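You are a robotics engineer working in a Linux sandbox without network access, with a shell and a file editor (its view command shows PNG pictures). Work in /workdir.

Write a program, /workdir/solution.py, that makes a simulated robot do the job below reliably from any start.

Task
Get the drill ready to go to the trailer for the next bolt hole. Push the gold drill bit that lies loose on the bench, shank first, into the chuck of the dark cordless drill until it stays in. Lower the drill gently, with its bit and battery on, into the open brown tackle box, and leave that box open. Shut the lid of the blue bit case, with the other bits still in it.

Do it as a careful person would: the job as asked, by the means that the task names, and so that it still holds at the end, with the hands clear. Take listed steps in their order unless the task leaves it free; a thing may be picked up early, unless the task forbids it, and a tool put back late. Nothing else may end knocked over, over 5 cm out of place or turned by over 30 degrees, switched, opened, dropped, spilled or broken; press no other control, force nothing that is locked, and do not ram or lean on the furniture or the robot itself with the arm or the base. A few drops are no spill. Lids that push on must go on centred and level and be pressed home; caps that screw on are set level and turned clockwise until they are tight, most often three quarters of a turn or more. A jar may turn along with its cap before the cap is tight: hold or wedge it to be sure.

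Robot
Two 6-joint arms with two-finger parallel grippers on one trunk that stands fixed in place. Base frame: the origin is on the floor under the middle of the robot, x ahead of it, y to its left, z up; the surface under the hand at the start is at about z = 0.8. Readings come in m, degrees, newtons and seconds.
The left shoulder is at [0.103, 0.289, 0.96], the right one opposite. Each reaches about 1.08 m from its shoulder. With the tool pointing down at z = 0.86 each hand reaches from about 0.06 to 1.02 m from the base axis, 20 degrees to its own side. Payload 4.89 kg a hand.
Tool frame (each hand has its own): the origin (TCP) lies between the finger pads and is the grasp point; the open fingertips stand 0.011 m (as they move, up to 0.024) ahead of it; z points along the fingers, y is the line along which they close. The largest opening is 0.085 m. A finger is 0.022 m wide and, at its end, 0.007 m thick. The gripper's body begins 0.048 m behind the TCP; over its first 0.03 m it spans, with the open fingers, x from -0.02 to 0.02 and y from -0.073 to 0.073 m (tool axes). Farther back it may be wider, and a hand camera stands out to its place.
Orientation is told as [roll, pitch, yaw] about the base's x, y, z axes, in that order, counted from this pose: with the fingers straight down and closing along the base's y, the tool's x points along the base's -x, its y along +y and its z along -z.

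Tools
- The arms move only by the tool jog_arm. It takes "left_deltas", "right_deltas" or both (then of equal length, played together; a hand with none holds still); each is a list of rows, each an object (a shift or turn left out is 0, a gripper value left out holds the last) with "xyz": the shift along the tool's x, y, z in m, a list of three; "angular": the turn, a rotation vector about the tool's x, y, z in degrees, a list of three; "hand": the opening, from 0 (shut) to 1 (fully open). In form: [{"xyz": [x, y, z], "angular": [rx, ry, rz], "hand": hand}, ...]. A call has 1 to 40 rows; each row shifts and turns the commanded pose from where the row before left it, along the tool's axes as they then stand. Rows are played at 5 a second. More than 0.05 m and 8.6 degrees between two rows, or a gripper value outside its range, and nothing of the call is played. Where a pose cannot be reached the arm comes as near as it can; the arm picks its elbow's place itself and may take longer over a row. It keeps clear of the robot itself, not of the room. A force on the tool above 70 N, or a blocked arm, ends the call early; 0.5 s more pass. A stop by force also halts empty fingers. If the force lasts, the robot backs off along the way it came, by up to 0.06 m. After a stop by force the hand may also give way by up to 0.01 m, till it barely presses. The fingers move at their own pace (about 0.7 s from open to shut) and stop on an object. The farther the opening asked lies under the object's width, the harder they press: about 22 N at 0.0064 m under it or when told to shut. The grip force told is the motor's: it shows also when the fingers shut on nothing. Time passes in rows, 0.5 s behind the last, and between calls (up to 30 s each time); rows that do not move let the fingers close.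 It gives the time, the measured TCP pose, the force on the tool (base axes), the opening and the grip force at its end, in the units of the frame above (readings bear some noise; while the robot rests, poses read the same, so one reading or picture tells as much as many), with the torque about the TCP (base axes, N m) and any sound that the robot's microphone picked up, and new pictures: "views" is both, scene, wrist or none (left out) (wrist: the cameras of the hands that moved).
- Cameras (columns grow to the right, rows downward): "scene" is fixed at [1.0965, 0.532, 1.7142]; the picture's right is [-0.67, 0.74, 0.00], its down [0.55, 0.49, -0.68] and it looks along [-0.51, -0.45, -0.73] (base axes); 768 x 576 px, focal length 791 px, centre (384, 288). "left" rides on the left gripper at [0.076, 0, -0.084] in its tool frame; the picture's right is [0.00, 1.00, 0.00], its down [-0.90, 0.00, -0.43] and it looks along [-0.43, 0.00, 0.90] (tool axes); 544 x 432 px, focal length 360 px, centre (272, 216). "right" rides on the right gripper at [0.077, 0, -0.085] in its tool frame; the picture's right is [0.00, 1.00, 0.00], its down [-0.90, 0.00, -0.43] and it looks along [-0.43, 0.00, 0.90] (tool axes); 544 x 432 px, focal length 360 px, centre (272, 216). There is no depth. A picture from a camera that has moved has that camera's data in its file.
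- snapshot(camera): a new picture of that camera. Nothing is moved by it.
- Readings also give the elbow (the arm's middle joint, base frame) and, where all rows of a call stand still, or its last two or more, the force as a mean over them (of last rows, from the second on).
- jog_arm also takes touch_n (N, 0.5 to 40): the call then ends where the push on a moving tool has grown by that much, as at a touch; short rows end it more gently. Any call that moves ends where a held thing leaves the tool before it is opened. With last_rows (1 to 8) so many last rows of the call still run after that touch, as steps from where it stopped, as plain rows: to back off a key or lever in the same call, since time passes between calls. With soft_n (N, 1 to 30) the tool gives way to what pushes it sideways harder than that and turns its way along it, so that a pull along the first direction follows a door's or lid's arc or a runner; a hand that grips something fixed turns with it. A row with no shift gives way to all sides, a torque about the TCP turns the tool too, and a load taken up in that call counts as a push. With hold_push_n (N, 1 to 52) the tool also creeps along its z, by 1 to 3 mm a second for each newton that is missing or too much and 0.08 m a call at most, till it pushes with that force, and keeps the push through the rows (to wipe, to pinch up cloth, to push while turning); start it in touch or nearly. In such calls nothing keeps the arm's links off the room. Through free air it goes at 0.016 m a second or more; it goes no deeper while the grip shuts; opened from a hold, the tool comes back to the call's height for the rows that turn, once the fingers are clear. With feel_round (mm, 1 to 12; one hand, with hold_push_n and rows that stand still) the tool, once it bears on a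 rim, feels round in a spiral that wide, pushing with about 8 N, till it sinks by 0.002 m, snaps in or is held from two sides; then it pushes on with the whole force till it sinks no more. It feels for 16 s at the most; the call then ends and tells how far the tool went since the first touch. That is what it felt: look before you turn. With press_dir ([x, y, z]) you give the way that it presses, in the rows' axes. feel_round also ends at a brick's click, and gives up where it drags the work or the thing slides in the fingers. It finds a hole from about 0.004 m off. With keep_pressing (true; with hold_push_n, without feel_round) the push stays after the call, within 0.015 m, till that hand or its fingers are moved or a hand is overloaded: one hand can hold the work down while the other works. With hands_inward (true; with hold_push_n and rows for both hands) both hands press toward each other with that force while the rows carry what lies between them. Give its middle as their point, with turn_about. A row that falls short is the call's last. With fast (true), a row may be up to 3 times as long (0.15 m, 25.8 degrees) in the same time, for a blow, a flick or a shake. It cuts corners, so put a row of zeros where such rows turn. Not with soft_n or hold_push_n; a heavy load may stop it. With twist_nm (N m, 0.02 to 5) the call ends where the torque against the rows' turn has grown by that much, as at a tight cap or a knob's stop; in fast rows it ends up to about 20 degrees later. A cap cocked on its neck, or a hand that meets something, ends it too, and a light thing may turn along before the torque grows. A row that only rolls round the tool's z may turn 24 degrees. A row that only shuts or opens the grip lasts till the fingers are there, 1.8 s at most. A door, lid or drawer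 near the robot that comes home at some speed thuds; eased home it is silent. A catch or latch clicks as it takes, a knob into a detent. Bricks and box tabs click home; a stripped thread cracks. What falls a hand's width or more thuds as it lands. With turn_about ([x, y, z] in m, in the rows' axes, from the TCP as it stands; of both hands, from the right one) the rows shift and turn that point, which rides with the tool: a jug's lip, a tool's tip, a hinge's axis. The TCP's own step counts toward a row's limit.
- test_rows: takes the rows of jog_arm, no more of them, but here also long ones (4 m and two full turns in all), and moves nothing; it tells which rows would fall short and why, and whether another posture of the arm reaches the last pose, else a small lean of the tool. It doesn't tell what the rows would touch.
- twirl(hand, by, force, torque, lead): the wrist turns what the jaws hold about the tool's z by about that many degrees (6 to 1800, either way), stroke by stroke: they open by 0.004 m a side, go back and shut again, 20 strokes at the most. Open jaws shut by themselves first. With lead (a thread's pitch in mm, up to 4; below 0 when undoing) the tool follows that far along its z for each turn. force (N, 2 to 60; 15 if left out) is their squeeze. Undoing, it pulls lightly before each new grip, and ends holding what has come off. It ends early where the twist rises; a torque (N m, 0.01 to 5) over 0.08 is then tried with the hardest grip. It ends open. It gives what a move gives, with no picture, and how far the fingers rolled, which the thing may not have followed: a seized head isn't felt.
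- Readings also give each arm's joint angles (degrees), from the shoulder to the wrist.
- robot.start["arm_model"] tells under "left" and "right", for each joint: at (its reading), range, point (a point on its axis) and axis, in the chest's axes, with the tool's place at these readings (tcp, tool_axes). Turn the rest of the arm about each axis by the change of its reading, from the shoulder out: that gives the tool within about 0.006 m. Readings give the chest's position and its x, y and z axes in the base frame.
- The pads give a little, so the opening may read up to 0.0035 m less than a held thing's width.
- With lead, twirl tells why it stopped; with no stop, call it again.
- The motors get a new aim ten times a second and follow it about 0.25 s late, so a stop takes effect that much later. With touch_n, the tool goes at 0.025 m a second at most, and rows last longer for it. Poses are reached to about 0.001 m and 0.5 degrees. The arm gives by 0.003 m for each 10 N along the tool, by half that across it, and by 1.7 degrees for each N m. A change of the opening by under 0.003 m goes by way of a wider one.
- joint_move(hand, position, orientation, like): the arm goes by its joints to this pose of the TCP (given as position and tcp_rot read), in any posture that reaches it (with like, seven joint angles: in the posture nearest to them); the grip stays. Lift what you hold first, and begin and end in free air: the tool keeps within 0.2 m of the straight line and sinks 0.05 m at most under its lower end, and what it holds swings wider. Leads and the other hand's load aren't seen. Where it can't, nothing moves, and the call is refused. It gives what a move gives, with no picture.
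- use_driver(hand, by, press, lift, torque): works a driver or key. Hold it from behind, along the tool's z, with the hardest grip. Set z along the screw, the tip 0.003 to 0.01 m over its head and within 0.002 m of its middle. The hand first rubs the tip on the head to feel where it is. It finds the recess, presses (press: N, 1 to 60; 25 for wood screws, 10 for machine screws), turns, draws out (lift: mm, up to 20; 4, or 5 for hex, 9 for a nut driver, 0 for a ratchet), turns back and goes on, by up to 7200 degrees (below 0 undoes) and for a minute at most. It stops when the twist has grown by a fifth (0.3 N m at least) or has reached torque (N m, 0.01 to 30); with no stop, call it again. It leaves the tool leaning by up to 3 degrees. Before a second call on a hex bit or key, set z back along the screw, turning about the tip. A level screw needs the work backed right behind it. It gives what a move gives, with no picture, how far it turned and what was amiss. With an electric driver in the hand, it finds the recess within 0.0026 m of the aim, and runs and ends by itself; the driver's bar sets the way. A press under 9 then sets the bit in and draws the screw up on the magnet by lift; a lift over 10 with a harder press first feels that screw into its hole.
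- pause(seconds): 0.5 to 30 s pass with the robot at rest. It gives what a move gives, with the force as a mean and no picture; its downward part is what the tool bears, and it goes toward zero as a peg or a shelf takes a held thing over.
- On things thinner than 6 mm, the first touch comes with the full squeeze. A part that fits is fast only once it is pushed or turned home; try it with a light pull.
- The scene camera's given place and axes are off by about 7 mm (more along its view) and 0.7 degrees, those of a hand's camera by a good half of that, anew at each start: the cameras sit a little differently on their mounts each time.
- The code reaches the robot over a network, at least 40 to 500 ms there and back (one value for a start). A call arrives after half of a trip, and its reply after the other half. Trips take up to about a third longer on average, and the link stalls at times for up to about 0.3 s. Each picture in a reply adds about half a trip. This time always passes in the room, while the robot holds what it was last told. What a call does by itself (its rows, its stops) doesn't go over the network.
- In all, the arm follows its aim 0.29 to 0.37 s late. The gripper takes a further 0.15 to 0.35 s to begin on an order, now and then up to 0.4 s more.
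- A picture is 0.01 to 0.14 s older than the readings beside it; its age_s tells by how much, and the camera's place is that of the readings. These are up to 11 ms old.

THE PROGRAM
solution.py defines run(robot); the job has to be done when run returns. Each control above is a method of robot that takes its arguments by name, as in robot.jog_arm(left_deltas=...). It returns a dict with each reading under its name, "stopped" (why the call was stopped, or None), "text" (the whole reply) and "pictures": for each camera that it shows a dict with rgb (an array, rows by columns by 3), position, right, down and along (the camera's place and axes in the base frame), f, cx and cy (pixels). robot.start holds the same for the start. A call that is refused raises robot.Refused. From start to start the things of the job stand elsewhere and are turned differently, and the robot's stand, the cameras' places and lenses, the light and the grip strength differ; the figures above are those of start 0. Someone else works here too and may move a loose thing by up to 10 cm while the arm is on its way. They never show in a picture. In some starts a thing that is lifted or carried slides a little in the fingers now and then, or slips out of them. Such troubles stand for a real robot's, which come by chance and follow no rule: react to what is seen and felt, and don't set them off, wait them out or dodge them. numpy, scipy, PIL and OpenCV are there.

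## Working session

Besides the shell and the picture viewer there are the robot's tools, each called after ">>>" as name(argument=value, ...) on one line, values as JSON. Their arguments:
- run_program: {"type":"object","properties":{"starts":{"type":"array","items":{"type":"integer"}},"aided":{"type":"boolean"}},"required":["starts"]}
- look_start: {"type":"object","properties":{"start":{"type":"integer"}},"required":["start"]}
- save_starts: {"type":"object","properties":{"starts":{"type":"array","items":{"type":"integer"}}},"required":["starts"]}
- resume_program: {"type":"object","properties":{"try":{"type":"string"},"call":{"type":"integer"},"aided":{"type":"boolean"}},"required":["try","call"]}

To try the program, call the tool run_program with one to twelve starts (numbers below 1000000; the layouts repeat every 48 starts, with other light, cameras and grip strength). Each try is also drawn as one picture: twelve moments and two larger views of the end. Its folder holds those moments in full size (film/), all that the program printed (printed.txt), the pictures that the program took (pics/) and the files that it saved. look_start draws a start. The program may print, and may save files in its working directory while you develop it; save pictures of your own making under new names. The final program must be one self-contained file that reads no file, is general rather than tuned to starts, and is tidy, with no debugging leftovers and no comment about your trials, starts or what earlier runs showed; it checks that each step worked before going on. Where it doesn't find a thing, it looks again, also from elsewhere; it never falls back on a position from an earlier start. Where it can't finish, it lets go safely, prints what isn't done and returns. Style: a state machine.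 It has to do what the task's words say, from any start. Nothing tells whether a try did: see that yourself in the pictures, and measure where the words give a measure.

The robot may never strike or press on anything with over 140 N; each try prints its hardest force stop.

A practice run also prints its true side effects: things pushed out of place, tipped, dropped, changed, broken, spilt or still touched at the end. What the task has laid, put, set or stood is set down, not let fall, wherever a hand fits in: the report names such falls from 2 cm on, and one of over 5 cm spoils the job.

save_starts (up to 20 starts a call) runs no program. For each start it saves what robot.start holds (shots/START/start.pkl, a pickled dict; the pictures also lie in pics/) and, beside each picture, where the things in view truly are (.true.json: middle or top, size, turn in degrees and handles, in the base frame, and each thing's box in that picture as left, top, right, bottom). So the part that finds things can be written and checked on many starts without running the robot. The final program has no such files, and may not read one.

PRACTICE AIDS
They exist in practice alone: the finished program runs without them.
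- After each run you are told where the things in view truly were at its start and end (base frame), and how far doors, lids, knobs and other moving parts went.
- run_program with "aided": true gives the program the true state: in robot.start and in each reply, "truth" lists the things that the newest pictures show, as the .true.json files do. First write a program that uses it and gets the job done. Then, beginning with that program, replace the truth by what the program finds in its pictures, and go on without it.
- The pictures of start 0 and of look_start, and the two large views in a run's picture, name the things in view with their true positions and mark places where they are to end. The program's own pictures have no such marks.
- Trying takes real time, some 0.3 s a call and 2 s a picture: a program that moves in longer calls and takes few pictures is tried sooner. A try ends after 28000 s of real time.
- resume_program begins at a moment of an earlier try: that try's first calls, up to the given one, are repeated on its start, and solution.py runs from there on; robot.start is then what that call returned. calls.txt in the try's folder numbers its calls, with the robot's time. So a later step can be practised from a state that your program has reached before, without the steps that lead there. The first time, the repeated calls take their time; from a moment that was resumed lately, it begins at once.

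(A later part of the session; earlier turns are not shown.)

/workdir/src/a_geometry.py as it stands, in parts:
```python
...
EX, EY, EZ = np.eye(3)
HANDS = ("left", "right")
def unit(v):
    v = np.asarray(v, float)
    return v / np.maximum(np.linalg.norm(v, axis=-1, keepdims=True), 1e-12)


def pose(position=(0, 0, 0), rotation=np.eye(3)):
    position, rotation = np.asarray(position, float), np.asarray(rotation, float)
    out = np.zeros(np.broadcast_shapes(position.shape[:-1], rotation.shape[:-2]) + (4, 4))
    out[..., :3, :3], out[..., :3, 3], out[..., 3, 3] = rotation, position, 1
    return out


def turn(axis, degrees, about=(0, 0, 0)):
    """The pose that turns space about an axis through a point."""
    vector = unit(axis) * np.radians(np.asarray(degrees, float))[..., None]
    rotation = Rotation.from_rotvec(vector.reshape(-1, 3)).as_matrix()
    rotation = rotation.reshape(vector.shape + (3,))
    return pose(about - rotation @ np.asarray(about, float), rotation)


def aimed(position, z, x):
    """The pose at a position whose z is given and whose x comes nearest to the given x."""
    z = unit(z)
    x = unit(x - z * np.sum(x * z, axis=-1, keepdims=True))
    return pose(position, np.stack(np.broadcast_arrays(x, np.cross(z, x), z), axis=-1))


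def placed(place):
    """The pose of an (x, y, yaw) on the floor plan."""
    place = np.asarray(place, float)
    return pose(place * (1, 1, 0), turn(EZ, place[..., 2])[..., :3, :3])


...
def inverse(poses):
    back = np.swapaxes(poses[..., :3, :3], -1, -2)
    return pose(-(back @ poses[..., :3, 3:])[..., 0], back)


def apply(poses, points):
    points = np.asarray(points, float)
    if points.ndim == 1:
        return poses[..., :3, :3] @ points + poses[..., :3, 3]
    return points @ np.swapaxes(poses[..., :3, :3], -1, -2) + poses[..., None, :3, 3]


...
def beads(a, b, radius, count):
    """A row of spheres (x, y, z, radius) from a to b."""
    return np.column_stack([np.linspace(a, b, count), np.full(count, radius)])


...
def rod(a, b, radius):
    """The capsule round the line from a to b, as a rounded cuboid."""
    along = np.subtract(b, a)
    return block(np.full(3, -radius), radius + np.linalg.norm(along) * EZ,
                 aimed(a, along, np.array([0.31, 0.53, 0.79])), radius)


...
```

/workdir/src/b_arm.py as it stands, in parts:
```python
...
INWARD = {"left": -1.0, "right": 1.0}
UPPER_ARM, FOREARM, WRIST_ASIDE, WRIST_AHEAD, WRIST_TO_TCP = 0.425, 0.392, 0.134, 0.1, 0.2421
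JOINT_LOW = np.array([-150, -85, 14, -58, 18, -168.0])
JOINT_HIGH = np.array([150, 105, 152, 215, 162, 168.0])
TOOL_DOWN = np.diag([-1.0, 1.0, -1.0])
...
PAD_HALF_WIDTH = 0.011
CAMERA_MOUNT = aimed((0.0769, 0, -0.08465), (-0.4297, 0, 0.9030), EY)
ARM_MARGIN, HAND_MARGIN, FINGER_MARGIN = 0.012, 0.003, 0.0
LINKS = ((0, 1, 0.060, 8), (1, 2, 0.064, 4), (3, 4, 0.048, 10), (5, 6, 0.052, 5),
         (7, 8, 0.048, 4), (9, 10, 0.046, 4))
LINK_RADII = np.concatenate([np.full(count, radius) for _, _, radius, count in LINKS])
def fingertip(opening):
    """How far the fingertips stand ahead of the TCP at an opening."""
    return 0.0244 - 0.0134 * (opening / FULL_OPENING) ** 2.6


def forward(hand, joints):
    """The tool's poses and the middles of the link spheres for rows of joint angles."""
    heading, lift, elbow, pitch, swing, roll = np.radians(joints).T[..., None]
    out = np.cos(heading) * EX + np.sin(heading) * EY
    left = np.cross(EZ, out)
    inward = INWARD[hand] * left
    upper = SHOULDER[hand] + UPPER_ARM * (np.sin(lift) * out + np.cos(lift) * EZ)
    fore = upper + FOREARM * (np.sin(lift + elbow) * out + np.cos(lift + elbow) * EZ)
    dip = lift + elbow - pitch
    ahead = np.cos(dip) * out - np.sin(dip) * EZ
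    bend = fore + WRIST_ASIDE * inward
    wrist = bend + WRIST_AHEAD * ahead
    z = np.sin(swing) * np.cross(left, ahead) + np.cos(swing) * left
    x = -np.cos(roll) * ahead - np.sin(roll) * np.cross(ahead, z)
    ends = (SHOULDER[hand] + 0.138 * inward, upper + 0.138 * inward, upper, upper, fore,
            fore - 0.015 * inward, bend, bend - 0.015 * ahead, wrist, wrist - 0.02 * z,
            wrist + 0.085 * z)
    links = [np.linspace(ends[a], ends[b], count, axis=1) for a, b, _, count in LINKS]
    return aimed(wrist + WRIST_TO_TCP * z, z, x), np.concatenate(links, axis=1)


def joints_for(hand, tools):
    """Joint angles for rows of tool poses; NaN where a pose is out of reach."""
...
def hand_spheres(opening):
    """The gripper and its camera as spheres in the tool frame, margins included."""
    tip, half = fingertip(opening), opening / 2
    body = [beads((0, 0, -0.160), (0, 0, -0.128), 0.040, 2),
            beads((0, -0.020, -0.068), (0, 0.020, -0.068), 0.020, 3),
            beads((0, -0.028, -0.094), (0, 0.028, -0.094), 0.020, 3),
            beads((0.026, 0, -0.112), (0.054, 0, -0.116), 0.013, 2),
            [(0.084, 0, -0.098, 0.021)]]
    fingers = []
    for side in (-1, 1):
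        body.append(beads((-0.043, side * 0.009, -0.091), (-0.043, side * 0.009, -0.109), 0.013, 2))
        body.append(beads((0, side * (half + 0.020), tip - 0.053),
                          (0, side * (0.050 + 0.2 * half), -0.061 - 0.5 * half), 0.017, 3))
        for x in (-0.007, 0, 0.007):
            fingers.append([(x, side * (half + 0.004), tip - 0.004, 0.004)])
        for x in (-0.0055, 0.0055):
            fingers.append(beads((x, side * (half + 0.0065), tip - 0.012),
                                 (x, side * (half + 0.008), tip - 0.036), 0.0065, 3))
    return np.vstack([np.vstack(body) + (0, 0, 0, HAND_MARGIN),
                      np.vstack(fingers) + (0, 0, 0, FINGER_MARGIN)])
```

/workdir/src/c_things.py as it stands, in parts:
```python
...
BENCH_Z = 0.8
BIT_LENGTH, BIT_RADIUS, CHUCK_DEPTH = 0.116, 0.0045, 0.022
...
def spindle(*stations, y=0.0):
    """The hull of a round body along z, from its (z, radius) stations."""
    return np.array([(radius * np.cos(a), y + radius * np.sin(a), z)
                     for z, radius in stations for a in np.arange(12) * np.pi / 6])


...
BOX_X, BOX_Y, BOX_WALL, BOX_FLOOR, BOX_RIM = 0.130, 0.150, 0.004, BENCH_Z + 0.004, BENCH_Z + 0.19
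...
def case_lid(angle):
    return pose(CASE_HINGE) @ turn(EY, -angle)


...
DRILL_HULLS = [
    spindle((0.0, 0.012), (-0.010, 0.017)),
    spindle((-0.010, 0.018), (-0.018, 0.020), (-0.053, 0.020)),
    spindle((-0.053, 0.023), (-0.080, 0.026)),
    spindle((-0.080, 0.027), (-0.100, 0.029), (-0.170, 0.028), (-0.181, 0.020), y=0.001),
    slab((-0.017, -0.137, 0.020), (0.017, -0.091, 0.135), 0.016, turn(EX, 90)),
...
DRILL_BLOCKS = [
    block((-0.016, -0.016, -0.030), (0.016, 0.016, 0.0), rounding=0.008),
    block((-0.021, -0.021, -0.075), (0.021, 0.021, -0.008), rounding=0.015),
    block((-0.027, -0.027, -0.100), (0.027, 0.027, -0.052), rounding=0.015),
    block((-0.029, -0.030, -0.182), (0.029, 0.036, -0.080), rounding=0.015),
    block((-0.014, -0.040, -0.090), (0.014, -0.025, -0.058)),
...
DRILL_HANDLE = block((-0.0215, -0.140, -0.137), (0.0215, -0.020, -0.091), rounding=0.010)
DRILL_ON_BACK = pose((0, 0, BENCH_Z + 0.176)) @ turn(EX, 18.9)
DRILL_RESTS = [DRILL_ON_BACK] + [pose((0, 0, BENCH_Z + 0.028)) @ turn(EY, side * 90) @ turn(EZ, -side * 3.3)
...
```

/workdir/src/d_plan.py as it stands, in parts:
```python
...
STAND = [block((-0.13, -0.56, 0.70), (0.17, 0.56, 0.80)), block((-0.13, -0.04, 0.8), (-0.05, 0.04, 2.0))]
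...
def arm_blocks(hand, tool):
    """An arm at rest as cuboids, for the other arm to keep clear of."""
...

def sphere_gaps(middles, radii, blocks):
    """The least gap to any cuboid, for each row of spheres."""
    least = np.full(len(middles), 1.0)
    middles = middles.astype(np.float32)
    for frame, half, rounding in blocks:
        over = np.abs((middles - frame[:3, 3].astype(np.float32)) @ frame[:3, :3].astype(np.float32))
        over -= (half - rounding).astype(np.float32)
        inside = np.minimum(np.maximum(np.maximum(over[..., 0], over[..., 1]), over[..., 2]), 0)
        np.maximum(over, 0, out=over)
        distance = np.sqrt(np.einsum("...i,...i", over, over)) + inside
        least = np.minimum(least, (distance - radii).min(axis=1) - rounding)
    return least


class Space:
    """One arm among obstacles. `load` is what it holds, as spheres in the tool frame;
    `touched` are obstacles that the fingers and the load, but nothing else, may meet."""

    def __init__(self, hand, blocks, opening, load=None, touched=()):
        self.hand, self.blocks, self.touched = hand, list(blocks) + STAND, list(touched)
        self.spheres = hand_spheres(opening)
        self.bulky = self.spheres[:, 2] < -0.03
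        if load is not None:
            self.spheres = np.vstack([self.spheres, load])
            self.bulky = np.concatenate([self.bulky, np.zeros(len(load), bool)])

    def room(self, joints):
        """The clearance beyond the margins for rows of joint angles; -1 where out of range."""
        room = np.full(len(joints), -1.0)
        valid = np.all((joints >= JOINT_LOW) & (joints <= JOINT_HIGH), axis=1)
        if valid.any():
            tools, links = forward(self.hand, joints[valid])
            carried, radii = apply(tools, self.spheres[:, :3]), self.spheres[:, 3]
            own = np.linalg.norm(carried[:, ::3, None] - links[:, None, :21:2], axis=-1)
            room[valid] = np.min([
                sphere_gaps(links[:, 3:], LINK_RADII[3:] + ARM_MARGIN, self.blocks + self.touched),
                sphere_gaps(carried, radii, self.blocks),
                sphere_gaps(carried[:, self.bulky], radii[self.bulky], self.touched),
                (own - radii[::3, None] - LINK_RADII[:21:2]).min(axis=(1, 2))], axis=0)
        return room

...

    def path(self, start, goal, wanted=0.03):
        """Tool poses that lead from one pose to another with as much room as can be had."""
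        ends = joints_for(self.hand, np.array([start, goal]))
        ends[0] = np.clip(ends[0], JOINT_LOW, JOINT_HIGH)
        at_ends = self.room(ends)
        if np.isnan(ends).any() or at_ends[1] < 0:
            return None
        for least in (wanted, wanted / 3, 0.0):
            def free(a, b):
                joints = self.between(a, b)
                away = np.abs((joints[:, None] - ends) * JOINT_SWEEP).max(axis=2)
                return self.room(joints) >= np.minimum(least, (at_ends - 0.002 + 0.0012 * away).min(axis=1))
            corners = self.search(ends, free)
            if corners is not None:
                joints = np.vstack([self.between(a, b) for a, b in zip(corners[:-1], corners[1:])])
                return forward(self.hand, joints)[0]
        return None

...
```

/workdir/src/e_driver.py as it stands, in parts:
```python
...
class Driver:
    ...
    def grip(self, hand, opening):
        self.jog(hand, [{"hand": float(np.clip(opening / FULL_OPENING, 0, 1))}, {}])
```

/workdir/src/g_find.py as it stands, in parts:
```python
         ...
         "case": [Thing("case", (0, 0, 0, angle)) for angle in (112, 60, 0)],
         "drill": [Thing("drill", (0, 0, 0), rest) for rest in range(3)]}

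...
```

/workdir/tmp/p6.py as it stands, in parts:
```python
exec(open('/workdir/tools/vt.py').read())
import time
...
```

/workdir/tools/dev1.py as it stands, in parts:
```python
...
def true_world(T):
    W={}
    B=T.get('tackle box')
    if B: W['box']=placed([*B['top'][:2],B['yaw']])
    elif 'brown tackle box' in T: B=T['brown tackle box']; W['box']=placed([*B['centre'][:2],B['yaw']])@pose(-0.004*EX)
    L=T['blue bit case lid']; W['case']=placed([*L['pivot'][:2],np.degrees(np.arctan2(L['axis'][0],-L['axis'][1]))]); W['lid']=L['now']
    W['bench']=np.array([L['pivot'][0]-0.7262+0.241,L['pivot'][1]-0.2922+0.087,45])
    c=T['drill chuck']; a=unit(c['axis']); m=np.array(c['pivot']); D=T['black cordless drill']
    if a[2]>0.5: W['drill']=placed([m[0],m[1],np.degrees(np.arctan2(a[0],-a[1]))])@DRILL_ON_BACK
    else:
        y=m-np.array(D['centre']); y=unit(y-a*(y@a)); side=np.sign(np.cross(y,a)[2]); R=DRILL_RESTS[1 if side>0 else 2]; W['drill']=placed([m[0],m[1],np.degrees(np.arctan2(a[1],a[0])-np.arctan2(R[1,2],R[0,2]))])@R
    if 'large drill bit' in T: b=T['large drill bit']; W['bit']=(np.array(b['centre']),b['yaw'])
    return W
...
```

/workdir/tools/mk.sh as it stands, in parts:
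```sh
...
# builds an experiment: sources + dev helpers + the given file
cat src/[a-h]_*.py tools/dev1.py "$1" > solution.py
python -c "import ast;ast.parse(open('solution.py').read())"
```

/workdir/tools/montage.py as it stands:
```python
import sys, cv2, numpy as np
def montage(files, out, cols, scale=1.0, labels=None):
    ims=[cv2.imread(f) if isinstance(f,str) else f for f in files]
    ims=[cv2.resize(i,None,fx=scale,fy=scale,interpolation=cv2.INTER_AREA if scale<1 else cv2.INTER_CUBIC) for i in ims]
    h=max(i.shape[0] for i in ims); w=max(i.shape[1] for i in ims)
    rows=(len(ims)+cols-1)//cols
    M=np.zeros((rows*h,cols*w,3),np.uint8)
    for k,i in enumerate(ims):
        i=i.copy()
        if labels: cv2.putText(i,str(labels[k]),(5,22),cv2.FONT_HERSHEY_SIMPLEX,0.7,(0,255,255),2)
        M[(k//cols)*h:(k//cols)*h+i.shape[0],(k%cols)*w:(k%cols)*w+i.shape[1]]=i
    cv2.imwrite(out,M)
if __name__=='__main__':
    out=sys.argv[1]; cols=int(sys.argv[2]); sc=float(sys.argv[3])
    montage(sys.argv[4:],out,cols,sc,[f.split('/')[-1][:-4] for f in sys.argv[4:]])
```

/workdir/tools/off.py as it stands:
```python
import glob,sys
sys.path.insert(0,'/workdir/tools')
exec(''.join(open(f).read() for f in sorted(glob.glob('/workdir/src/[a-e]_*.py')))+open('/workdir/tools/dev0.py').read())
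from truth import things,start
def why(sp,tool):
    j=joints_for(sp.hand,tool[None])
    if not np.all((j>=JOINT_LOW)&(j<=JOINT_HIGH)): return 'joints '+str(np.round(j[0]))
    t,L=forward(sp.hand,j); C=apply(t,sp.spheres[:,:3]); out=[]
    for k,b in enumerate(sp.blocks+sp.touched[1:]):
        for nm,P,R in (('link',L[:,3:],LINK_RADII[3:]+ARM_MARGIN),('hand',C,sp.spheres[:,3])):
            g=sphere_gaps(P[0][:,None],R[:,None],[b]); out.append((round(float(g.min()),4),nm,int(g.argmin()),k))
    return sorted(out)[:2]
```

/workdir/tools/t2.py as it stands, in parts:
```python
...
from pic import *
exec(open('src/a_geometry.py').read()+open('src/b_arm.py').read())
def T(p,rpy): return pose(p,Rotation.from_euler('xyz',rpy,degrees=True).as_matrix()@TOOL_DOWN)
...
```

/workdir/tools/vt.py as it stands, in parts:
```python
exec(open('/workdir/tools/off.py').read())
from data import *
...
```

View /workdir/tmp/a.png

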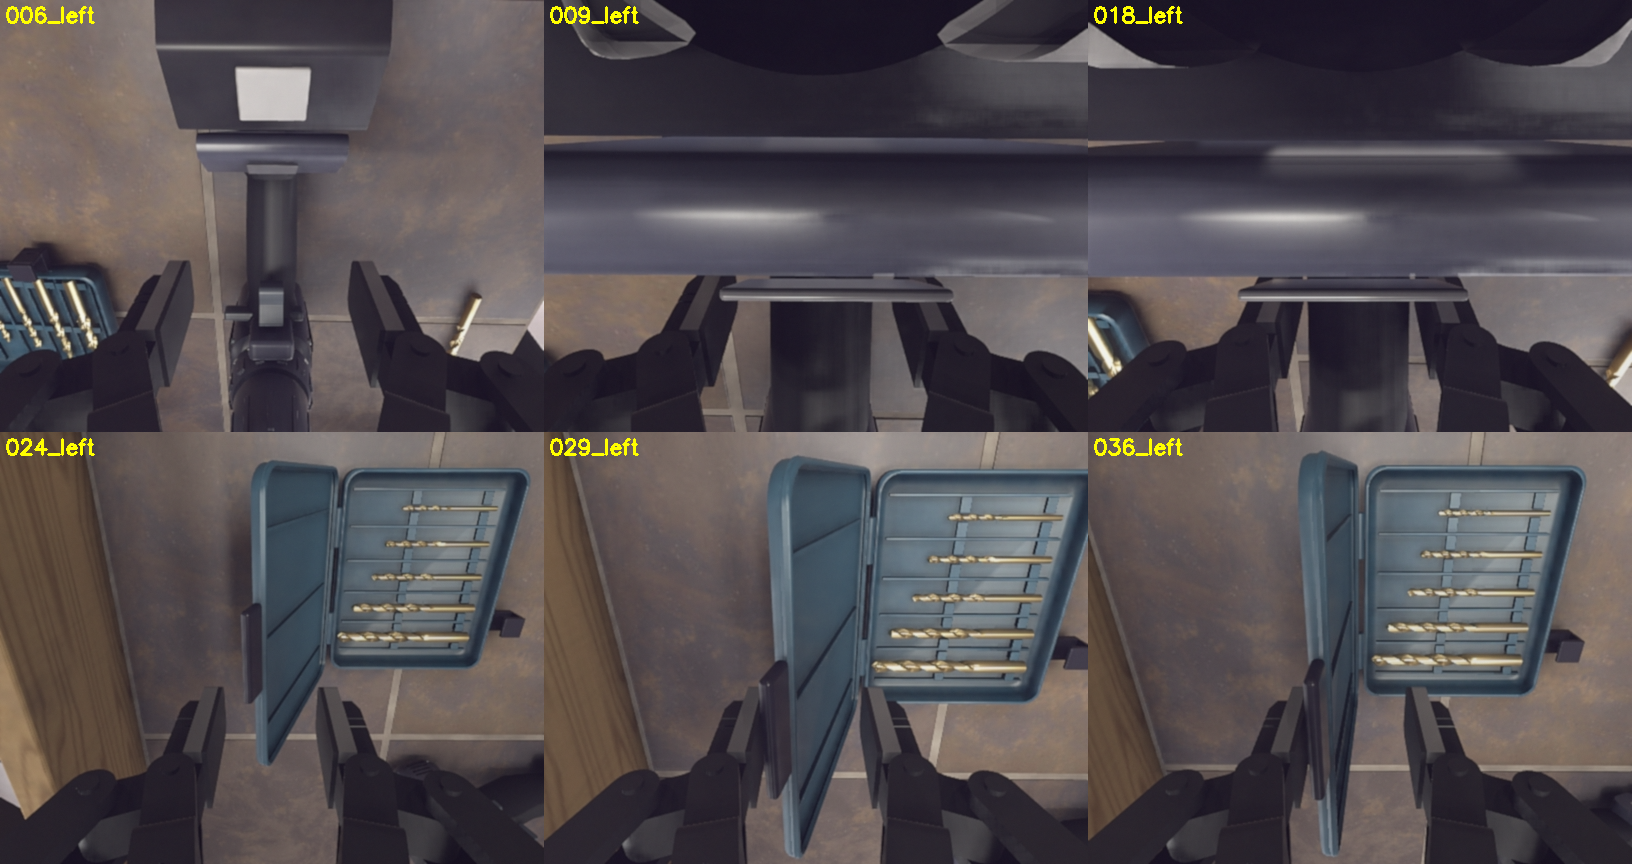

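```bash
cd /workdir && ls runs/008_start2/pics/*.png runs/011_start2/pics/*.png runs/012_start21/pics/*.png | xargs -n1 basename | tr '\n' ' '; python tools/montage.py tmp/a.png 4 0.85 $(ls runs/008_start2/pics/*_{left,right}.png | grep -v 000_ | head -12)
```

```text
000_left.png 000_right.png 000_scene.png 004_left.png 009_left.png 012_left.png 014_left.png 017_left.png 020_left.png 021_scene.png 050_left.png 051_scene.png 149_left.png 000_left.png 000_right.png 000_scene.png 
```

View /workdir/tmp/a.png

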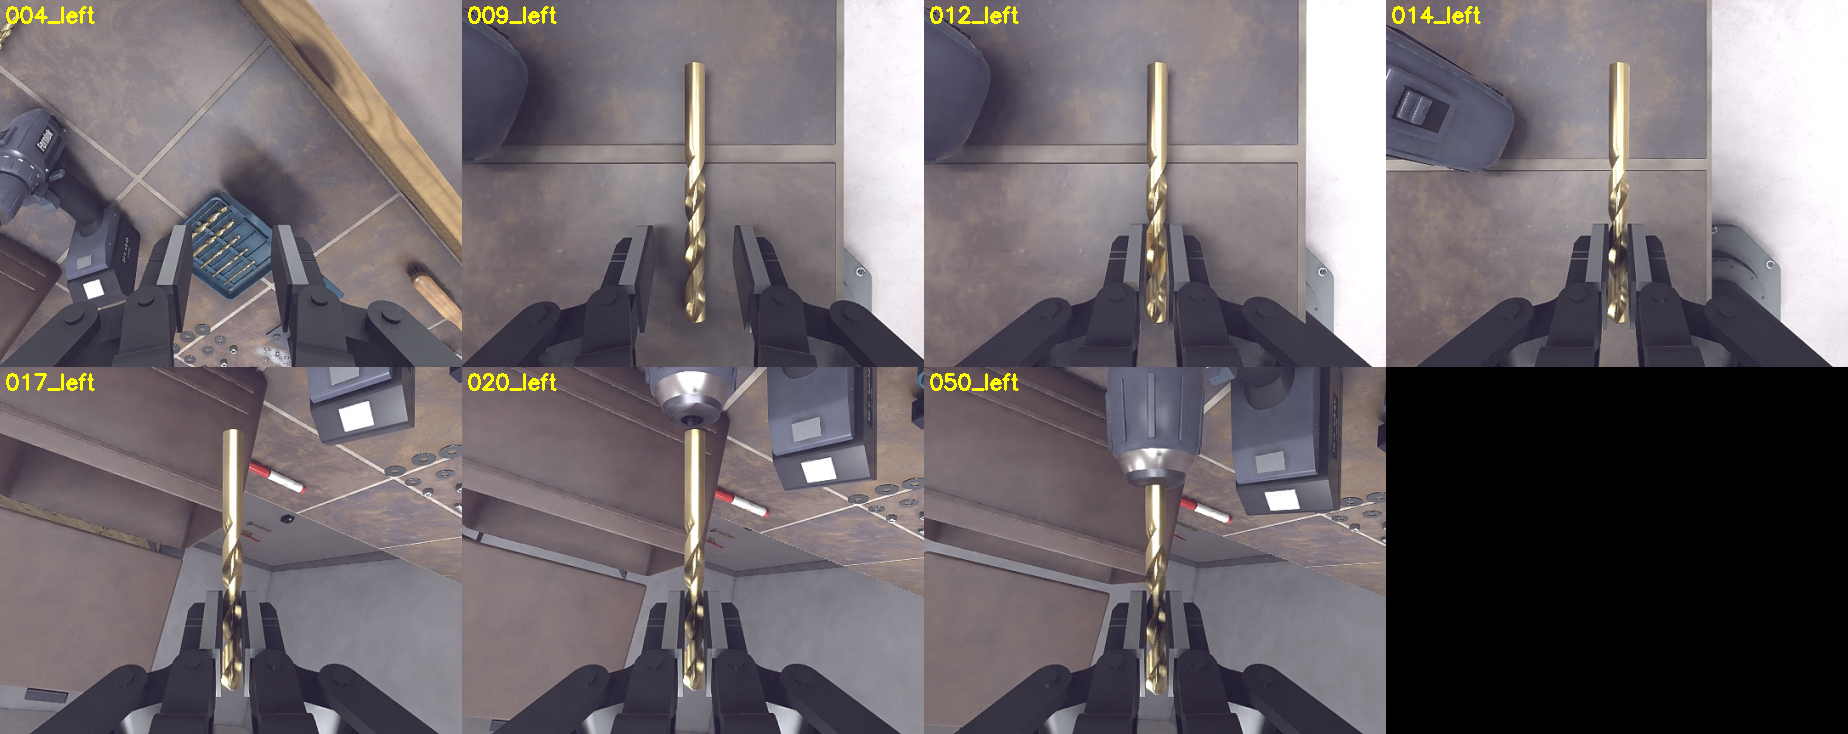

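```bash
cd /workdir && python - <<'E'
import re
s=open('src/b_arm.py').read()
s=s.replace("JOINT_LOW = np.array([-150, -85, 14, -58, 18, -168.0])","JOINT_LOW = np.array([-160, -88, 10, -60, 14, -172.0])")
s=s.replace("JOINT_HIGH = np.array([150, 105, 152, 215, 162, 168.0])","JOINT_HIGH = np.array([160, 108, 156, 220, 166, 172.0])")
s=s.replace("ARM_MARGIN, HAND_MARGIN, FINGER_MARGIN = 0.012, 0.003, 0.0","ARM_MARGIN, HAND_MARGIN = 0.008, 0.003")
s=s.replace("""LINKS = ((0, 1, 0.060, 8), (1, 2, 0.064, 4), (3, 4, 0.048, 10), (5, 6, 0.052, 5),
         (7, 8, 0.048, 4), (9, 10, 0.046, 4))""","""LINKS = ((0, 1, 0.056, 8), (1, 2, 0.062, 4), (3, 4, 0.041, 14), (5, 6, 0.043, 6),
         (7, 8, 0.043, 4), (9, 10, 0.042, 5))""")
s=s.replace("""upper + 0.138 * inward, upper, upper, fore,
            fore - 0.015 * inward, bend, bend - 0.015 * ahead, wrist, wrist - 0.02 * z,
            wrist + 0.085 * z)""","""upper + 0.138 * inward, upper, upper + 0.007 * inward,
            fore + 0.007 * inward, fore - 0.015 * inward, bend, bend - 0.015 * ahead, wrist,
            wrist - 0.02 * z, wrist + 0.085 * z)""")
s=s.replace("""    return np.vstack([np.vstack(body) + (0, 0, 0, HAND_MARGIN),
                      np.vstack(fingers) + (0, 0, 0, FINGER_MARGIN)])""","""    return np.vstack([np.vstack(body) + (0, 0, 0, HAND_MARGIN), *fingers])""")
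open('src/b_arm.py','w').write(s)

s=open('src/d_plan.py').read()
a=s.index("def sphere_gaps"); b=s.index("    def path(self")
s=s[:a]+'''def sphere_gaps(middles, radii, blocks):
    """For each row of spheres, the least gap to each cuboid that is anywhere near."""
    low, high = middles.min(axis=(0, 1)), middles.max(axis=(0, 1))
    middles, gaps = middles.astype(np.float32), [np.ones(len(middles))]
    for frame, half, rounding in blocks:
        axes = frame[:3, :3]
        if np.all(np.abs(((low + high) / 2 - frame[:3, 3]) @ axes) < half + (high - low) / 2 @ np.abs(axes) + 0.11):
            over = np.abs((middles - frame[:3, 3].astype(np.float32)) @ axes.astype(np.float32))
            over -= (half - rounding).astype(np.float32)
            inside = np.minimum(np.maximum(np.maximum(over[..., 0], over[..., 1]), over[..., 2]), 0)
            np.maximum(over, 0, out=over)
            distance = np.sqrt(np.einsum("...i,...i", over, over)) + inside
            gaps.append((distance - radii).min(axis=1) - rounding)
    return np.column_stack(gaps)


class Space:
    """One arm among obstacles. `load` is what it holds, as spheres in the tool frame;
    `touched` are obstacles that the fingers and the load, but nothing else, may meet."""

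    def __init__(self, hand, blocks, opening, load=None, touched=()):
        self.hand, self.blocks, self.touched = hand, list(blocks) + STAND, list(touched)
        self.spheres = hand_spheres(opening)
        self.bulky = np.nonzero(self.spheres[:, 2] < -0.03)[0]
        if load is not None:
            self.spheres = np.vstack([self.spheres, load])

    def gaps(self, joints):
        """For rows of joint angles: the gaps beyond the margins to the obstacles, to the arm itself
        and to the joints' limits; -1 where out of range."""
        slack = 0.0015 * np.minimum(joints - JOINT_LOW, JOINT_HIGH - joints)
        valid = np.all(slack >= 0, axis=1)
        if not valid.any():
            return np.full((len(joints), 1), -1.0)
        tools, links = forward(self.hand, joints[valid])
        carried, radii = apply(tools, self.spheres[:, :3]), self.spheres[:, 3]
        own = np.linalg.norm(carried[:, ::4, None] - links[:, None, :24:2], axis=-1)
        gaps = np.column_stack([sphere_gaps(links[:, 3:], LINK_RADII[3:] + ARM_MARGIN, self.blocks + self.touched),
                                sphere_gaps(carried, radii, self.blocks),
                                sphere_gaps(carried[:, self.bulky], radii[self.bulky], self.touched),
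                                (own - radii[::4, None] - LINK_RADII[:24:2]).min(axis=(1, 2)) - 0.015, slack[valid]])
        out = np.full((len(joints), gaps.shape[1]), -1.0)
        out[valid] = gaps
        return out

    def room(self, joints):
        return np.concatenate([self.gaps(joints[k:k + 400]).min(axis=1) for k in range(0, len(joints), 400)] or [[]])

    def room_at(self, tools):
        """The clearance at tool poses, in an array of any shape."""
        return self.room(joints_for(self.hand, tools.reshape(-1, 4, 4))).reshape(tools.shape[:-2])

    def escape(self, start, way, distance):
        """Tool poses that lead from a pose along a direction, swerving and tilting to keep some
        room, and the least room that they leave; they end early where none is left."""
        aside = np.vstack([np.zeros(3), *[k * aimed(EZ, way, np.array([1, 0.1, 0]))[:3, :2].T for k in (1, -1)]])
        shifts = pose(0.01 * unit(way) + 0.004 * aside)[:, None]
        tilts = np.array([np.eye(4)] + [turn(axis, k) for axis in np.eye(3) for k in (1.8, -1.8)])
        effort = np.add.outer(np.arange(5) > 0, 1.5 * (np.arange(7) > 0)).ravel() * 4e-6
        track, least = [start], float(self.room_at(start))
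        while len(track) <= distance / 0.01 and least >= 0:
            options = (shifts @ track[-1] @ tilts).reshape(-1, 4, 4)
            gaps = self.gaps(joints_for(self.hand, options))
            best = np.argmin((np.maximum(0.018 - gaps, 0) ** 2 + np.maximum(0.004 - gaps, 0) * 0.05).sum(axis=1) + effort)
            track.append(options[best])
            least = min(least, gaps[best].min())
        return np.array(track), least

'''+s[b:]
open('src/d_plan.py','w').write(s)

s=open('src/c_things.py').read()
a=s.index("DRILL_ON_BACK =")
s=s[:a]+'''DRILL_SPHERES = np.vstack(
    [beads((0, 0, -0.016), (0, 0, -0.060), 0.021, 3), beads((0, 0.002, -0.085), (0, 0.002, -0.157), 0.031, 5),
     beads((0, -0.045, -0.114), (0, -0.130, -0.114), 0.024, 4)]
    + [beads((x, *a), (x, *b), 0.012, count) for x in (-0.029, 0.029) for a, b, count in
       (((-0.197, -0.108), (-0.197, -0.007), 8), ((-0.182, -0.007), (-0.146, -0.034), 3),
        ((-0.172, -0.108), (-0.144, -0.116), 2))])
# The ways in which the drill can lie: on its back with the chuck up, on either side, or on its battery.
ON_BACK, UPRIGHT = 0, 3
DRILL_RESTS = [pose((0, 0, BENCH_Z + 0.176)) @ turn(EX, 18.9),
               *[pose((0, 0, BENCH_Z + 0.028)) @ turn(EY, side * 90) @ turn(EZ, -side * 3.3) for side in (-1, 1)],
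               pose((0, 0, BENCH_Z + 0.205)) @ turn(EX, 90)]


'''
open('src/c_things.py','w').write(s)
for f in ('tools/vt.py','tools/dev1.py'):
    s=open(f).read().replace('DRILL_ON_BACK','DRILL_RESTS[0]'); open(f,'w').write(s)
s=open('tools/off.py').read().replace("g=sphere_gaps(P[0][:,None],R[:,None],[b]);","g=sphere_gaps(P[0][:,None],R[:,None],[b]).min(1);").replace("dev0.py","dev1.py"); open('tools/off.py','w').write(s)
s=open('src/g_find.py').read().replace("for rest in range(3)]","for rest in range(len(DRILL_RESTS))]"); open('src/g_find.py','w').write(s)
E
cat > src/h_tasks.py <<'E'
# ======================================================================================
# Grasps and places: the ways to do each step, and which of them has the most room.
# The bit's frame lies in the end of its shank; z points to its tip.
# ======================================================================================

BIT_OPENING, HANDLE_OPENING, HANDLE_WIDTH = 0.026, 0.062, 0.044
STAND_OFF = 0.025
MOVE_COST = 9.0
SEATED = pose((0, 0, -CHUCK_DEPTH))
HANDLE_MIDDLE = np.array([0, -0.106, -0.114])


def other_hand(hand):
    return HANDS[hand == "left"]


def hand_over(hand, x, y, z, yaw, pitch):
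    """A tool pose for the left hand, or its mirror image for the right hand."""
    side = -INWARD[hand]
    return pose((x, side * y, z)) @ turn(EZ, side * yaw) @ turn(EY, -pitch) @ pose(rotation=TOOL_DOWN)


PARKED = {hand: hand_over(hand, 0.30, 0.44, 1.38, -42, 18) for hand in HANDS}


def raised(poses, heights, way=EZ):
    """Poses shifted by each of several distances, along a new last axis."""
    return pose(np.multiply.outer(heights, way)) @ poses[..., None, :, :]


def shortage(room):
    """The cost of having little room."""
    return np.where(room < 0, np.inf, 6 * np.maximum(1 - room / 0.008, 0) + 2 * np.maximum(1 - room / 0.025, 0))


def cheapest(costs, check, tries=12):
    """Puts options, cheapest first, to a check that gives a further cost and a result.
    Gives the least total cost and its result."""
    best = (np.inf, None)
    for flat in np.argsort(costs, axis=None)[:tries]:
        index = np.unravel_index(flat, costs.shape)
        if costs[index] < best[0] - 1:
            more, result = check(*index)
            best = min(best, (costs[index] + more, result), key=lambda pair: pair[0])
    return best


def bit_block(bit):
    return rod(bit[:3, 3], apply(bit, BIT_LENGTH * EZ), BIT_RADIUS)


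def bit_spheres(bit):
    return beads(apply(bit, 0.004 * EZ), apply(bit, (BIT_LENGTH - 0.004) * EZ), BIT_RADIUS + 0.002, 10)


def bit_grasps(bit):
    """Tool poses that pinch the lying bit, and a cost for each."""
    grasps, costs = [], []
    for (side, far), (tilt, askew), (along, off) in itertools.product(
            ((1, 0), (-1, 5)), ((0, 0), (8, 0.5), (-8, 1)), ((0.056, 0), (0.046, 0.5), (0.068, 1), (0.082, 4))):
        height = BENCH_Z + 0.001 + PAD_HALF_WIDTH * np.sin(np.radians(abs(tilt)))
        spot = apply(bit, along * EZ) * (1, 1, 0) + height * EZ
        grasps.append(aimed(spot, -EZ, -side * bit[:3, 2]) @ turn(EY, side * tilt) @ pose(-fingertip(0.009) * EZ))
        costs.append(far + askew + off)
    return np.array(grasps), np.array(costs)


@dataclass(frozen=True)
class Grip:
    """A hold on the drill's handle: the tool's pose and the way by which it leaves, in the drill's frame."""

    tool: np.ndarray
    way: np.ndarray
    reach: float


def handle_grip(roll, lean, facing, short, veer, reach):
    around = pose(HANDLE_MIDDLE) @ turn(EY, roll)
    tool = around @ turn(EX, -lean) @ aimed((0, 0, 0), -EZ, -facing * EY) @ pose(-short * EZ)
    return Grip(tool, (around @ turn(EX, -veer))[:3, 2], reach)


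FRONT_GRIP = handle_grip(0, 14, 1, 0.015, 3, 0.13)
GRIPS = [FRONT_GRIP] + [handle_grip(roll, lean, facing, 0.008, lean, 0.08)
                        for roll in (-90, 90) for facing in (-1, 1) for lean in (5, 16)]


@dataclass(frozen=True)
class Hold:
    """How a hand gets to the drill and takes it from a place, or leaves it there: the tool's tracks
    away from that place, empty and loaded."""

    hand: str
    grip: Grip
    drill: Thing
    empty: np.ndarray
    loaded: np.ndarray


def box_places(box, roll, pitch):
    """Places of the drill on its back in the box; its poses as it touches down there with a tilt
    from which it rights itself; and the gaps that it leaves to the walls."""
    points = np.vstack(DRILL_HULLS + [spindle((BIT_LENGTH - CHUCK_DEPTH, BIT_RADIUS))])
    lying = DRILL_RESTS[ON_BACK]
    pivot = apply(lying, HANDLE_MIDDLE) * (1, 1, 0) + BENCH_Z * EZ
    tilted = turn(EY, roll, pivot) @ turn(EX, pitch, pivot) @ lying
    tilted = pose((BOX_FLOOR - apply(tilted, points)[:, 2].min()) * EZ) @ tilted
    points = np.vstack([apply(lying, points), apply(tilted, points)])[:, :2]
    places, gaps = [], []
    for yaw in range(0, 360, 8):
        spread = points @ turn(EZ, yaw)[:2, :2].T
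        low, high = spread.min(axis=0), spread.max(axis=0)
        play = (BOX_X - BOX_WALL, BOX_Y - BOX_WALL) - (high - low) / 2
        for shift in itertools.product(*[[k for k in steps if abs(k) < free - 0.008] for free, steps in
                                         zip(play, (np.arange(-5, 6) * 0.011, np.arange(-2, 3) * 0.012))]):
            places.append((*apply(box.frame, (*(shift - (low + high) / 2), 0))[:2], box.place[2] + yaw))
            gaps.append((play - np.abs(shift)).min())
    return np.array(places), placed(places) @ tilted, np.array(gaps)


def lid_tracks(case):
    """Tracks of the shut fingers that come down behind the case's lid and push it shut, and a cost for each."""
    tip, tracks, costs = fingertip(0), [], []
    arc = [apply(case_lid(angle), (0.115, 0, 0.005)) - PAD_HALF_WIDTH * EX
           for angle in np.linspace(min(case.place[3], 85), 0, 13)]
    behind = apply(case_lid(case.place[3]), (0.16, 0, 0.035))[0] - PAD_HALF_WIDTH
    start = np.array([min(behind, arc[0][0]), 0, arc[0][2]]) + 0.015 * EZ * (case.place[3] < 85)
    spots = np.array([start + 0.08 * EZ, start + 0.04 * EZ, start, *arc])
    for (aside, off), (lean, askew), facing in itertools.product(
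            ((0, 0), (0.045, 0.5), (-0.045, 0.5)), ((0, 0), (20, 1), (-20, 1)), (1, -1)):
        tools = aimed(spots + (0, aside, 0.003 * abs(lean) / 20), turn(EX, lean)[:3, :3] @ -EZ, facing * EX)
        tracks.append(case.frame @ tools @ pose(-tip * EZ))
        costs.append(off + askew)
    return np.array(tracks), np.array(costs)


@dataclass(frozen=True)
class Scene:
    """The things as last seen. `bit` is the loose bit's pose on the bench, or None if it is not there;
    `fitted` tells whether it sits in the chuck."""

    wood: Thing
    box: Thing
    case: Thing
    drill: Thing
    bit: np.ndarray = None
    fitted: bool = False

    def drill_blocks(self, drill):
        return drill.blocks + [bit_block(drill.frame @ SEATED)] * self.fitted

    def drill_load(self, grip):
        spheres = np.vstack([DRILL_SPHERES] + [bit_spheres(SEATED)] * self.fitted)
        return np.column_stack([apply(inverse(grip.tool), spheres[:, :3]), spheres[:, 3]])

    def space(self, hand, opening, other=None, skip=(), extra=(), low=False, touched=(), load=None):
        """The room for one arm, with the other one parked or at a given pose. With `low`, the fingers
        and the load may meet the bench top."""
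        partner = other_hand(hand)
        top, *blocks = self.wood.blocks + self.box.blocks + list(extra)
        blocks += arm_blocks(partner, PARKED[partner] if other is None else other)
        blocks += [] if "case" in skip else self.case.blocks
        blocks += [] if "drill" in skip else self.drill_blocks(self.drill)
        return Space(hand, blocks + [top] * (not low), opening, load, [top] * low + list(touched))

    def best_insertion(self, hand, held):
        """The cost and the tool pose that holds the bit's end in the chuck's mouth."""
        tools = self.drill.frame @ turn(EZ, np.arange(0, 360, 10)) @ inverse(held)
        track = raised(tools, [-CHUCK_DEPTH - 0.004, 0, STAND_OFF + 0.02], self.drill.frame[:3, 2])
        track = np.concatenate([track, track[:, :1] @ pose(-0.045 * EZ)], axis=1)
        costs = shortage(self.space(hand, BIT_OPENING).room_at(track).min(axis=1))
        return costs.min(), tools[costs.argmin()]

    def best_bit_grasp(self):
        """The cost, and the hand and its track up from the lying bit, such that it can be put into the chuck."""
        grasps, own = bit_grasps(self.bit)
        spaces = [self.space(hand, BIT_OPENING, low=True) for hand in HANDS]

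        def check(h, k):
            cost, _ = self.best_insertion(HANDS[h], inverse(grasps[k]) @ self.bit)
            track, room = spaces[h].escape(grasps[k] @ pose(-0.02 * EZ), EZ, 0.06 * np.isfinite(cost))
            return cost + shortage(room) / 2, (HANDS[h], np.array([grasps[k], *track]))

        return cheapest(own + np.array([shortage(space.room_at(grasps)) for space in spaces]), check, tries=30)

    def handling_costs(self, frames, grips):
        """Rough costs of holding the drill at poses, by pose, hand and grip."""
        tools = frames[:, None, None] @ np.array([raised(grip.tool, [0, 0.05], grip.way) for grip in grips])
        return np.stack([shortage(self.space(hand, HANDLE_OPENING, skip=["drill"], low=True).room_at(tools).min(axis=2))
                         for hand in HANDS], axis=1)

    def hold(self, hand, grip, drill, frame=None):
        """The cost and the tracks of taking or leaving the drill; `frame` is its pose in the hand there."""
        tool, inside = (drill.frame if frame is None else frame) @ grip.tool, self.in_box(drill)
        slim = [(middle, half, rounding) for middle, half, rounding in self.drill_blocks(drill)]
        empty, room = self.space(hand, HANDLE_OPENING, skip=["drill"], low=True, grazed=slim).escape(
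            tool, drill.frame[:3, :3] @ grip.way, grip.reach + 0.07 * inside)
        loaded, more = self.space(hand, HANDLE_WIDTH, skip=["drill"], low=True, load=self.drill_load(grip)).escape(
            tool, EZ, 0.21 if inside else 0.06)
        return shortage(min(room, more)), Hold(hand, grip, drill, empty, loaded)

    def in_box(self, drill):
        x, y, _ = apply(inverse(self.box.frame) @ drill.frame, HANDLE_MIDDLE)
        return abs(x) < BOX_X and abs(y) < BOX_Y
E
cat > tmp/p8.py <<'E'
exec(open('/workdir/tools/vt.py').read())
S=hand_spheres(0.062); B=DRILL_BLOCKS+[DRILL_HANDLE,bit_block(SEATED)]
def per(g,op=0.062):
    S=hand_spheres(op); P=apply(g,S[:,:3]); wr=beads((0,0,-0.262),(0,0,-0.157),0.042,5); P=np.vstack([P,apply(g,wr[:,:3])]); R=np.r_[S[:,3],wr[:,3]]
    G=np.array([sphere_gaps(P[:,None],R[:,None],[b]).min(1) for b in B]); o=np.argsort(G.min(1))[:3]
    return [(int(k),int(G[k].argmin()),round(G[k].min()*1000,1)) for k in o]
print('tested',per(pose((0,-0.098,-0.114))@turn(EX,-12)@aimed((0,0,0),-EZ,-EY)@pose(-0.011*EZ),0.058))
for Y in (-0.112,-0.106,-0.100):
  for lam in (12,14,16):
    for sh in (0.012,0.016,0.020):
        print(Y,lam,sh,per(pose((0,Y,-0.114))@turn(EX,-lam)@aimed((0,0,0),-EZ,-EY)@pose(-sh*EZ)))
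print(hand_spheres(0.062)[:17])
E
python tmp/p8.py
```

```text
tested [(11, 10, np.float64(-2.3)), (1, 11, np.float64(-2.1)), (0, 12, np.float64(-0.9))]
-0.112 12 0.012 [(11, 10, np.float64(-11.3)), (10, 10, np.float64(-10.7)), (7, 23, np.float64(8.3))]
-0.112 12 0.016 [(11, 10, np.float64(-7.7)), (10, 10, np.float64(-7.1)), (7, 23, np.float64(9.1))]
-0.112 12 0.02 [(11, 10, np.float64(-4.0)), (10, 10, np.float64(-3.3)), (12, 21, np.float64(9.5))]
-0.112 14 0.012 [(11, 10, np.float64(-6.8)), (10, 10, np.float64(-6.2)), (1, 12, np.float64(7.6))]
-0.112 14 0.016 [(11, 10, np.float64(-3.3)), (10, 10, np.float64(-2.7)), (1, 11, np.float64(7.6))]
-0.112 14 0.02 [(11, 10, np.float64(0.3)), (10, 10, np.float64(0.9)), (1, 11, np.float64(7.1))]
-0.112 16 0.012 [(11, 10, np.float64(-2.3)), (10, 10, np.float64(-1.6)), (1, 12, np.float64(3.2))]
-0.112 16 0.016 [(11, 10, np.float64(1.2)), (10, 10, np.float64(1.8)), (1, 12, np.float64(3.9))]
-0.112 16 0.02 [(1, 11, np.float64(3.4)), (0, 12, np.float64(3.8)), (13, 41, np.float64(3.8))]
-0.106 12 0.012 [(11, 10, np.float64(-7.1)), (10, 10, np.float64(-6.2)), (1, 11, np.float64(5.7))]
-0.106 12 0.016 [(11, 10, np.float64(-3.7)), (10, 10, np.float64(-3.1)), (1, 11, np.float64(5.1))]
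-0.106 12 0.02 [(11, 10, np.float64(-0.3)), (10, 10, np.float64(0.2)), (1, 11, np.float64(5.0))]
-0.106 14 0.012 [(11, 10, np.float64(-2.6)), (10, 10, np.float64(-1.4)), (1, 12, np.float64(2.3))]
-0.106 14 0.016 [(11, 10, np.float64(0.9)), (1, 11, np.float64(1.6)), (10, 10, np.float64(1.6))]
-0.106 14 0.02 [(1, 11, np.float64(1.2)), (0, 12, np.float64(2.6)), (11, 10, np.float64(4.3))]
-0.106 16 0.012 [(1, 12, np.float64(-2.2)), (13, 41, np.float64(-1.3)), (0, 12, np.float64(-0.7))]
-0.106 16 0.016 [(13, 41, np.float64(-1.8)), (1, 11, np.float64(-1.7)), (0, 12, np.float64(-1.6))]
-0.106 16 0.02 [(1, 11, np.float64(-2.5)), (0, 12, np.float64(-2.0)), (13, 41, np.float64(-1.9))]
-0.1 12 0.012 [(11, 10, np.float64(-2.8)), (10, 10, np.float64(-1.0)), (1, 11, np.float64(-0.3))]
-0.1 12 0.016 [(1, 11, np.float64(-0.8)), (11, 10, np.float64(0.5)), (0, 12, np.float64(1.1))]
-0.1 12 0.02 [(1, 11, np.float64(-0.7)), (0, 12, np.float64(1.7)), (11, 10, np.float64(3.9))]
-0.1 14 0.012 [(1, 11, np.float64(-3.5)), (0, 12, np.float64(-2.9)), (13, 41, np.float64(0.4))]
-0.1 14 0.016 [(1, 11, np.float64(-4.3)), (0, 12, np.float64(-3.4)), (13, 41, np.float64(0.2))]
-0.1 14 0.02 [(1, 11, np.float64(-4.6)), (0, 12, np.float64(-3.0)), (13, 41, np.float64(0.3))]
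-0.1 16 0.012 [(1, 12, np.float64(-7.3)), (13, 41, np.float64(-7.2)), (0, 12, np.float64(-6.7))]
-0.1 16 0.016 [(13, 41, np.float64(-7.7)), (1, 11, np.float64(-7.6)), (0, 12, np.float64(-7.6))]
-0.1 16 0.02 [(1, 11, np.float64(-8.4)), (0, 12, np.float64(-7.7)), (13, 41, np.float64(-7.7))]
[[ 0.    0.   -0.16  0.04]
 [ 0.    0.   -0.13  0.04]
 [ 0.   -0.02 -0.07  0.02]
 [ 0.    0.   -0.07  0.02]
 [ 0.    0.02 -0.07  0.02]
 [ 0.   -0.03 -0.09  0.02]
 [ 0.    0.   -0.09  0.02]
 [ 0.    0.03 -0.09  0.02]
 [ 0.03  0.   -0.11  0.02]
 [ 0.05  0.   -0.12  0.02]
 [ 0.08  0.   -0.1   0.02]
 [-0.04 -0.01 -0.09  0.02]
 [-0.04 -0.01 -0.11  0.02]
 [ 0.   -0.05 -0.03  0.02]
 [ 0.   -0.05 -0.06  0.02]
 [ 0.   -0.06 -0.08  0.02]
 [-0.04  0.01 -0.09  0.02]]
```

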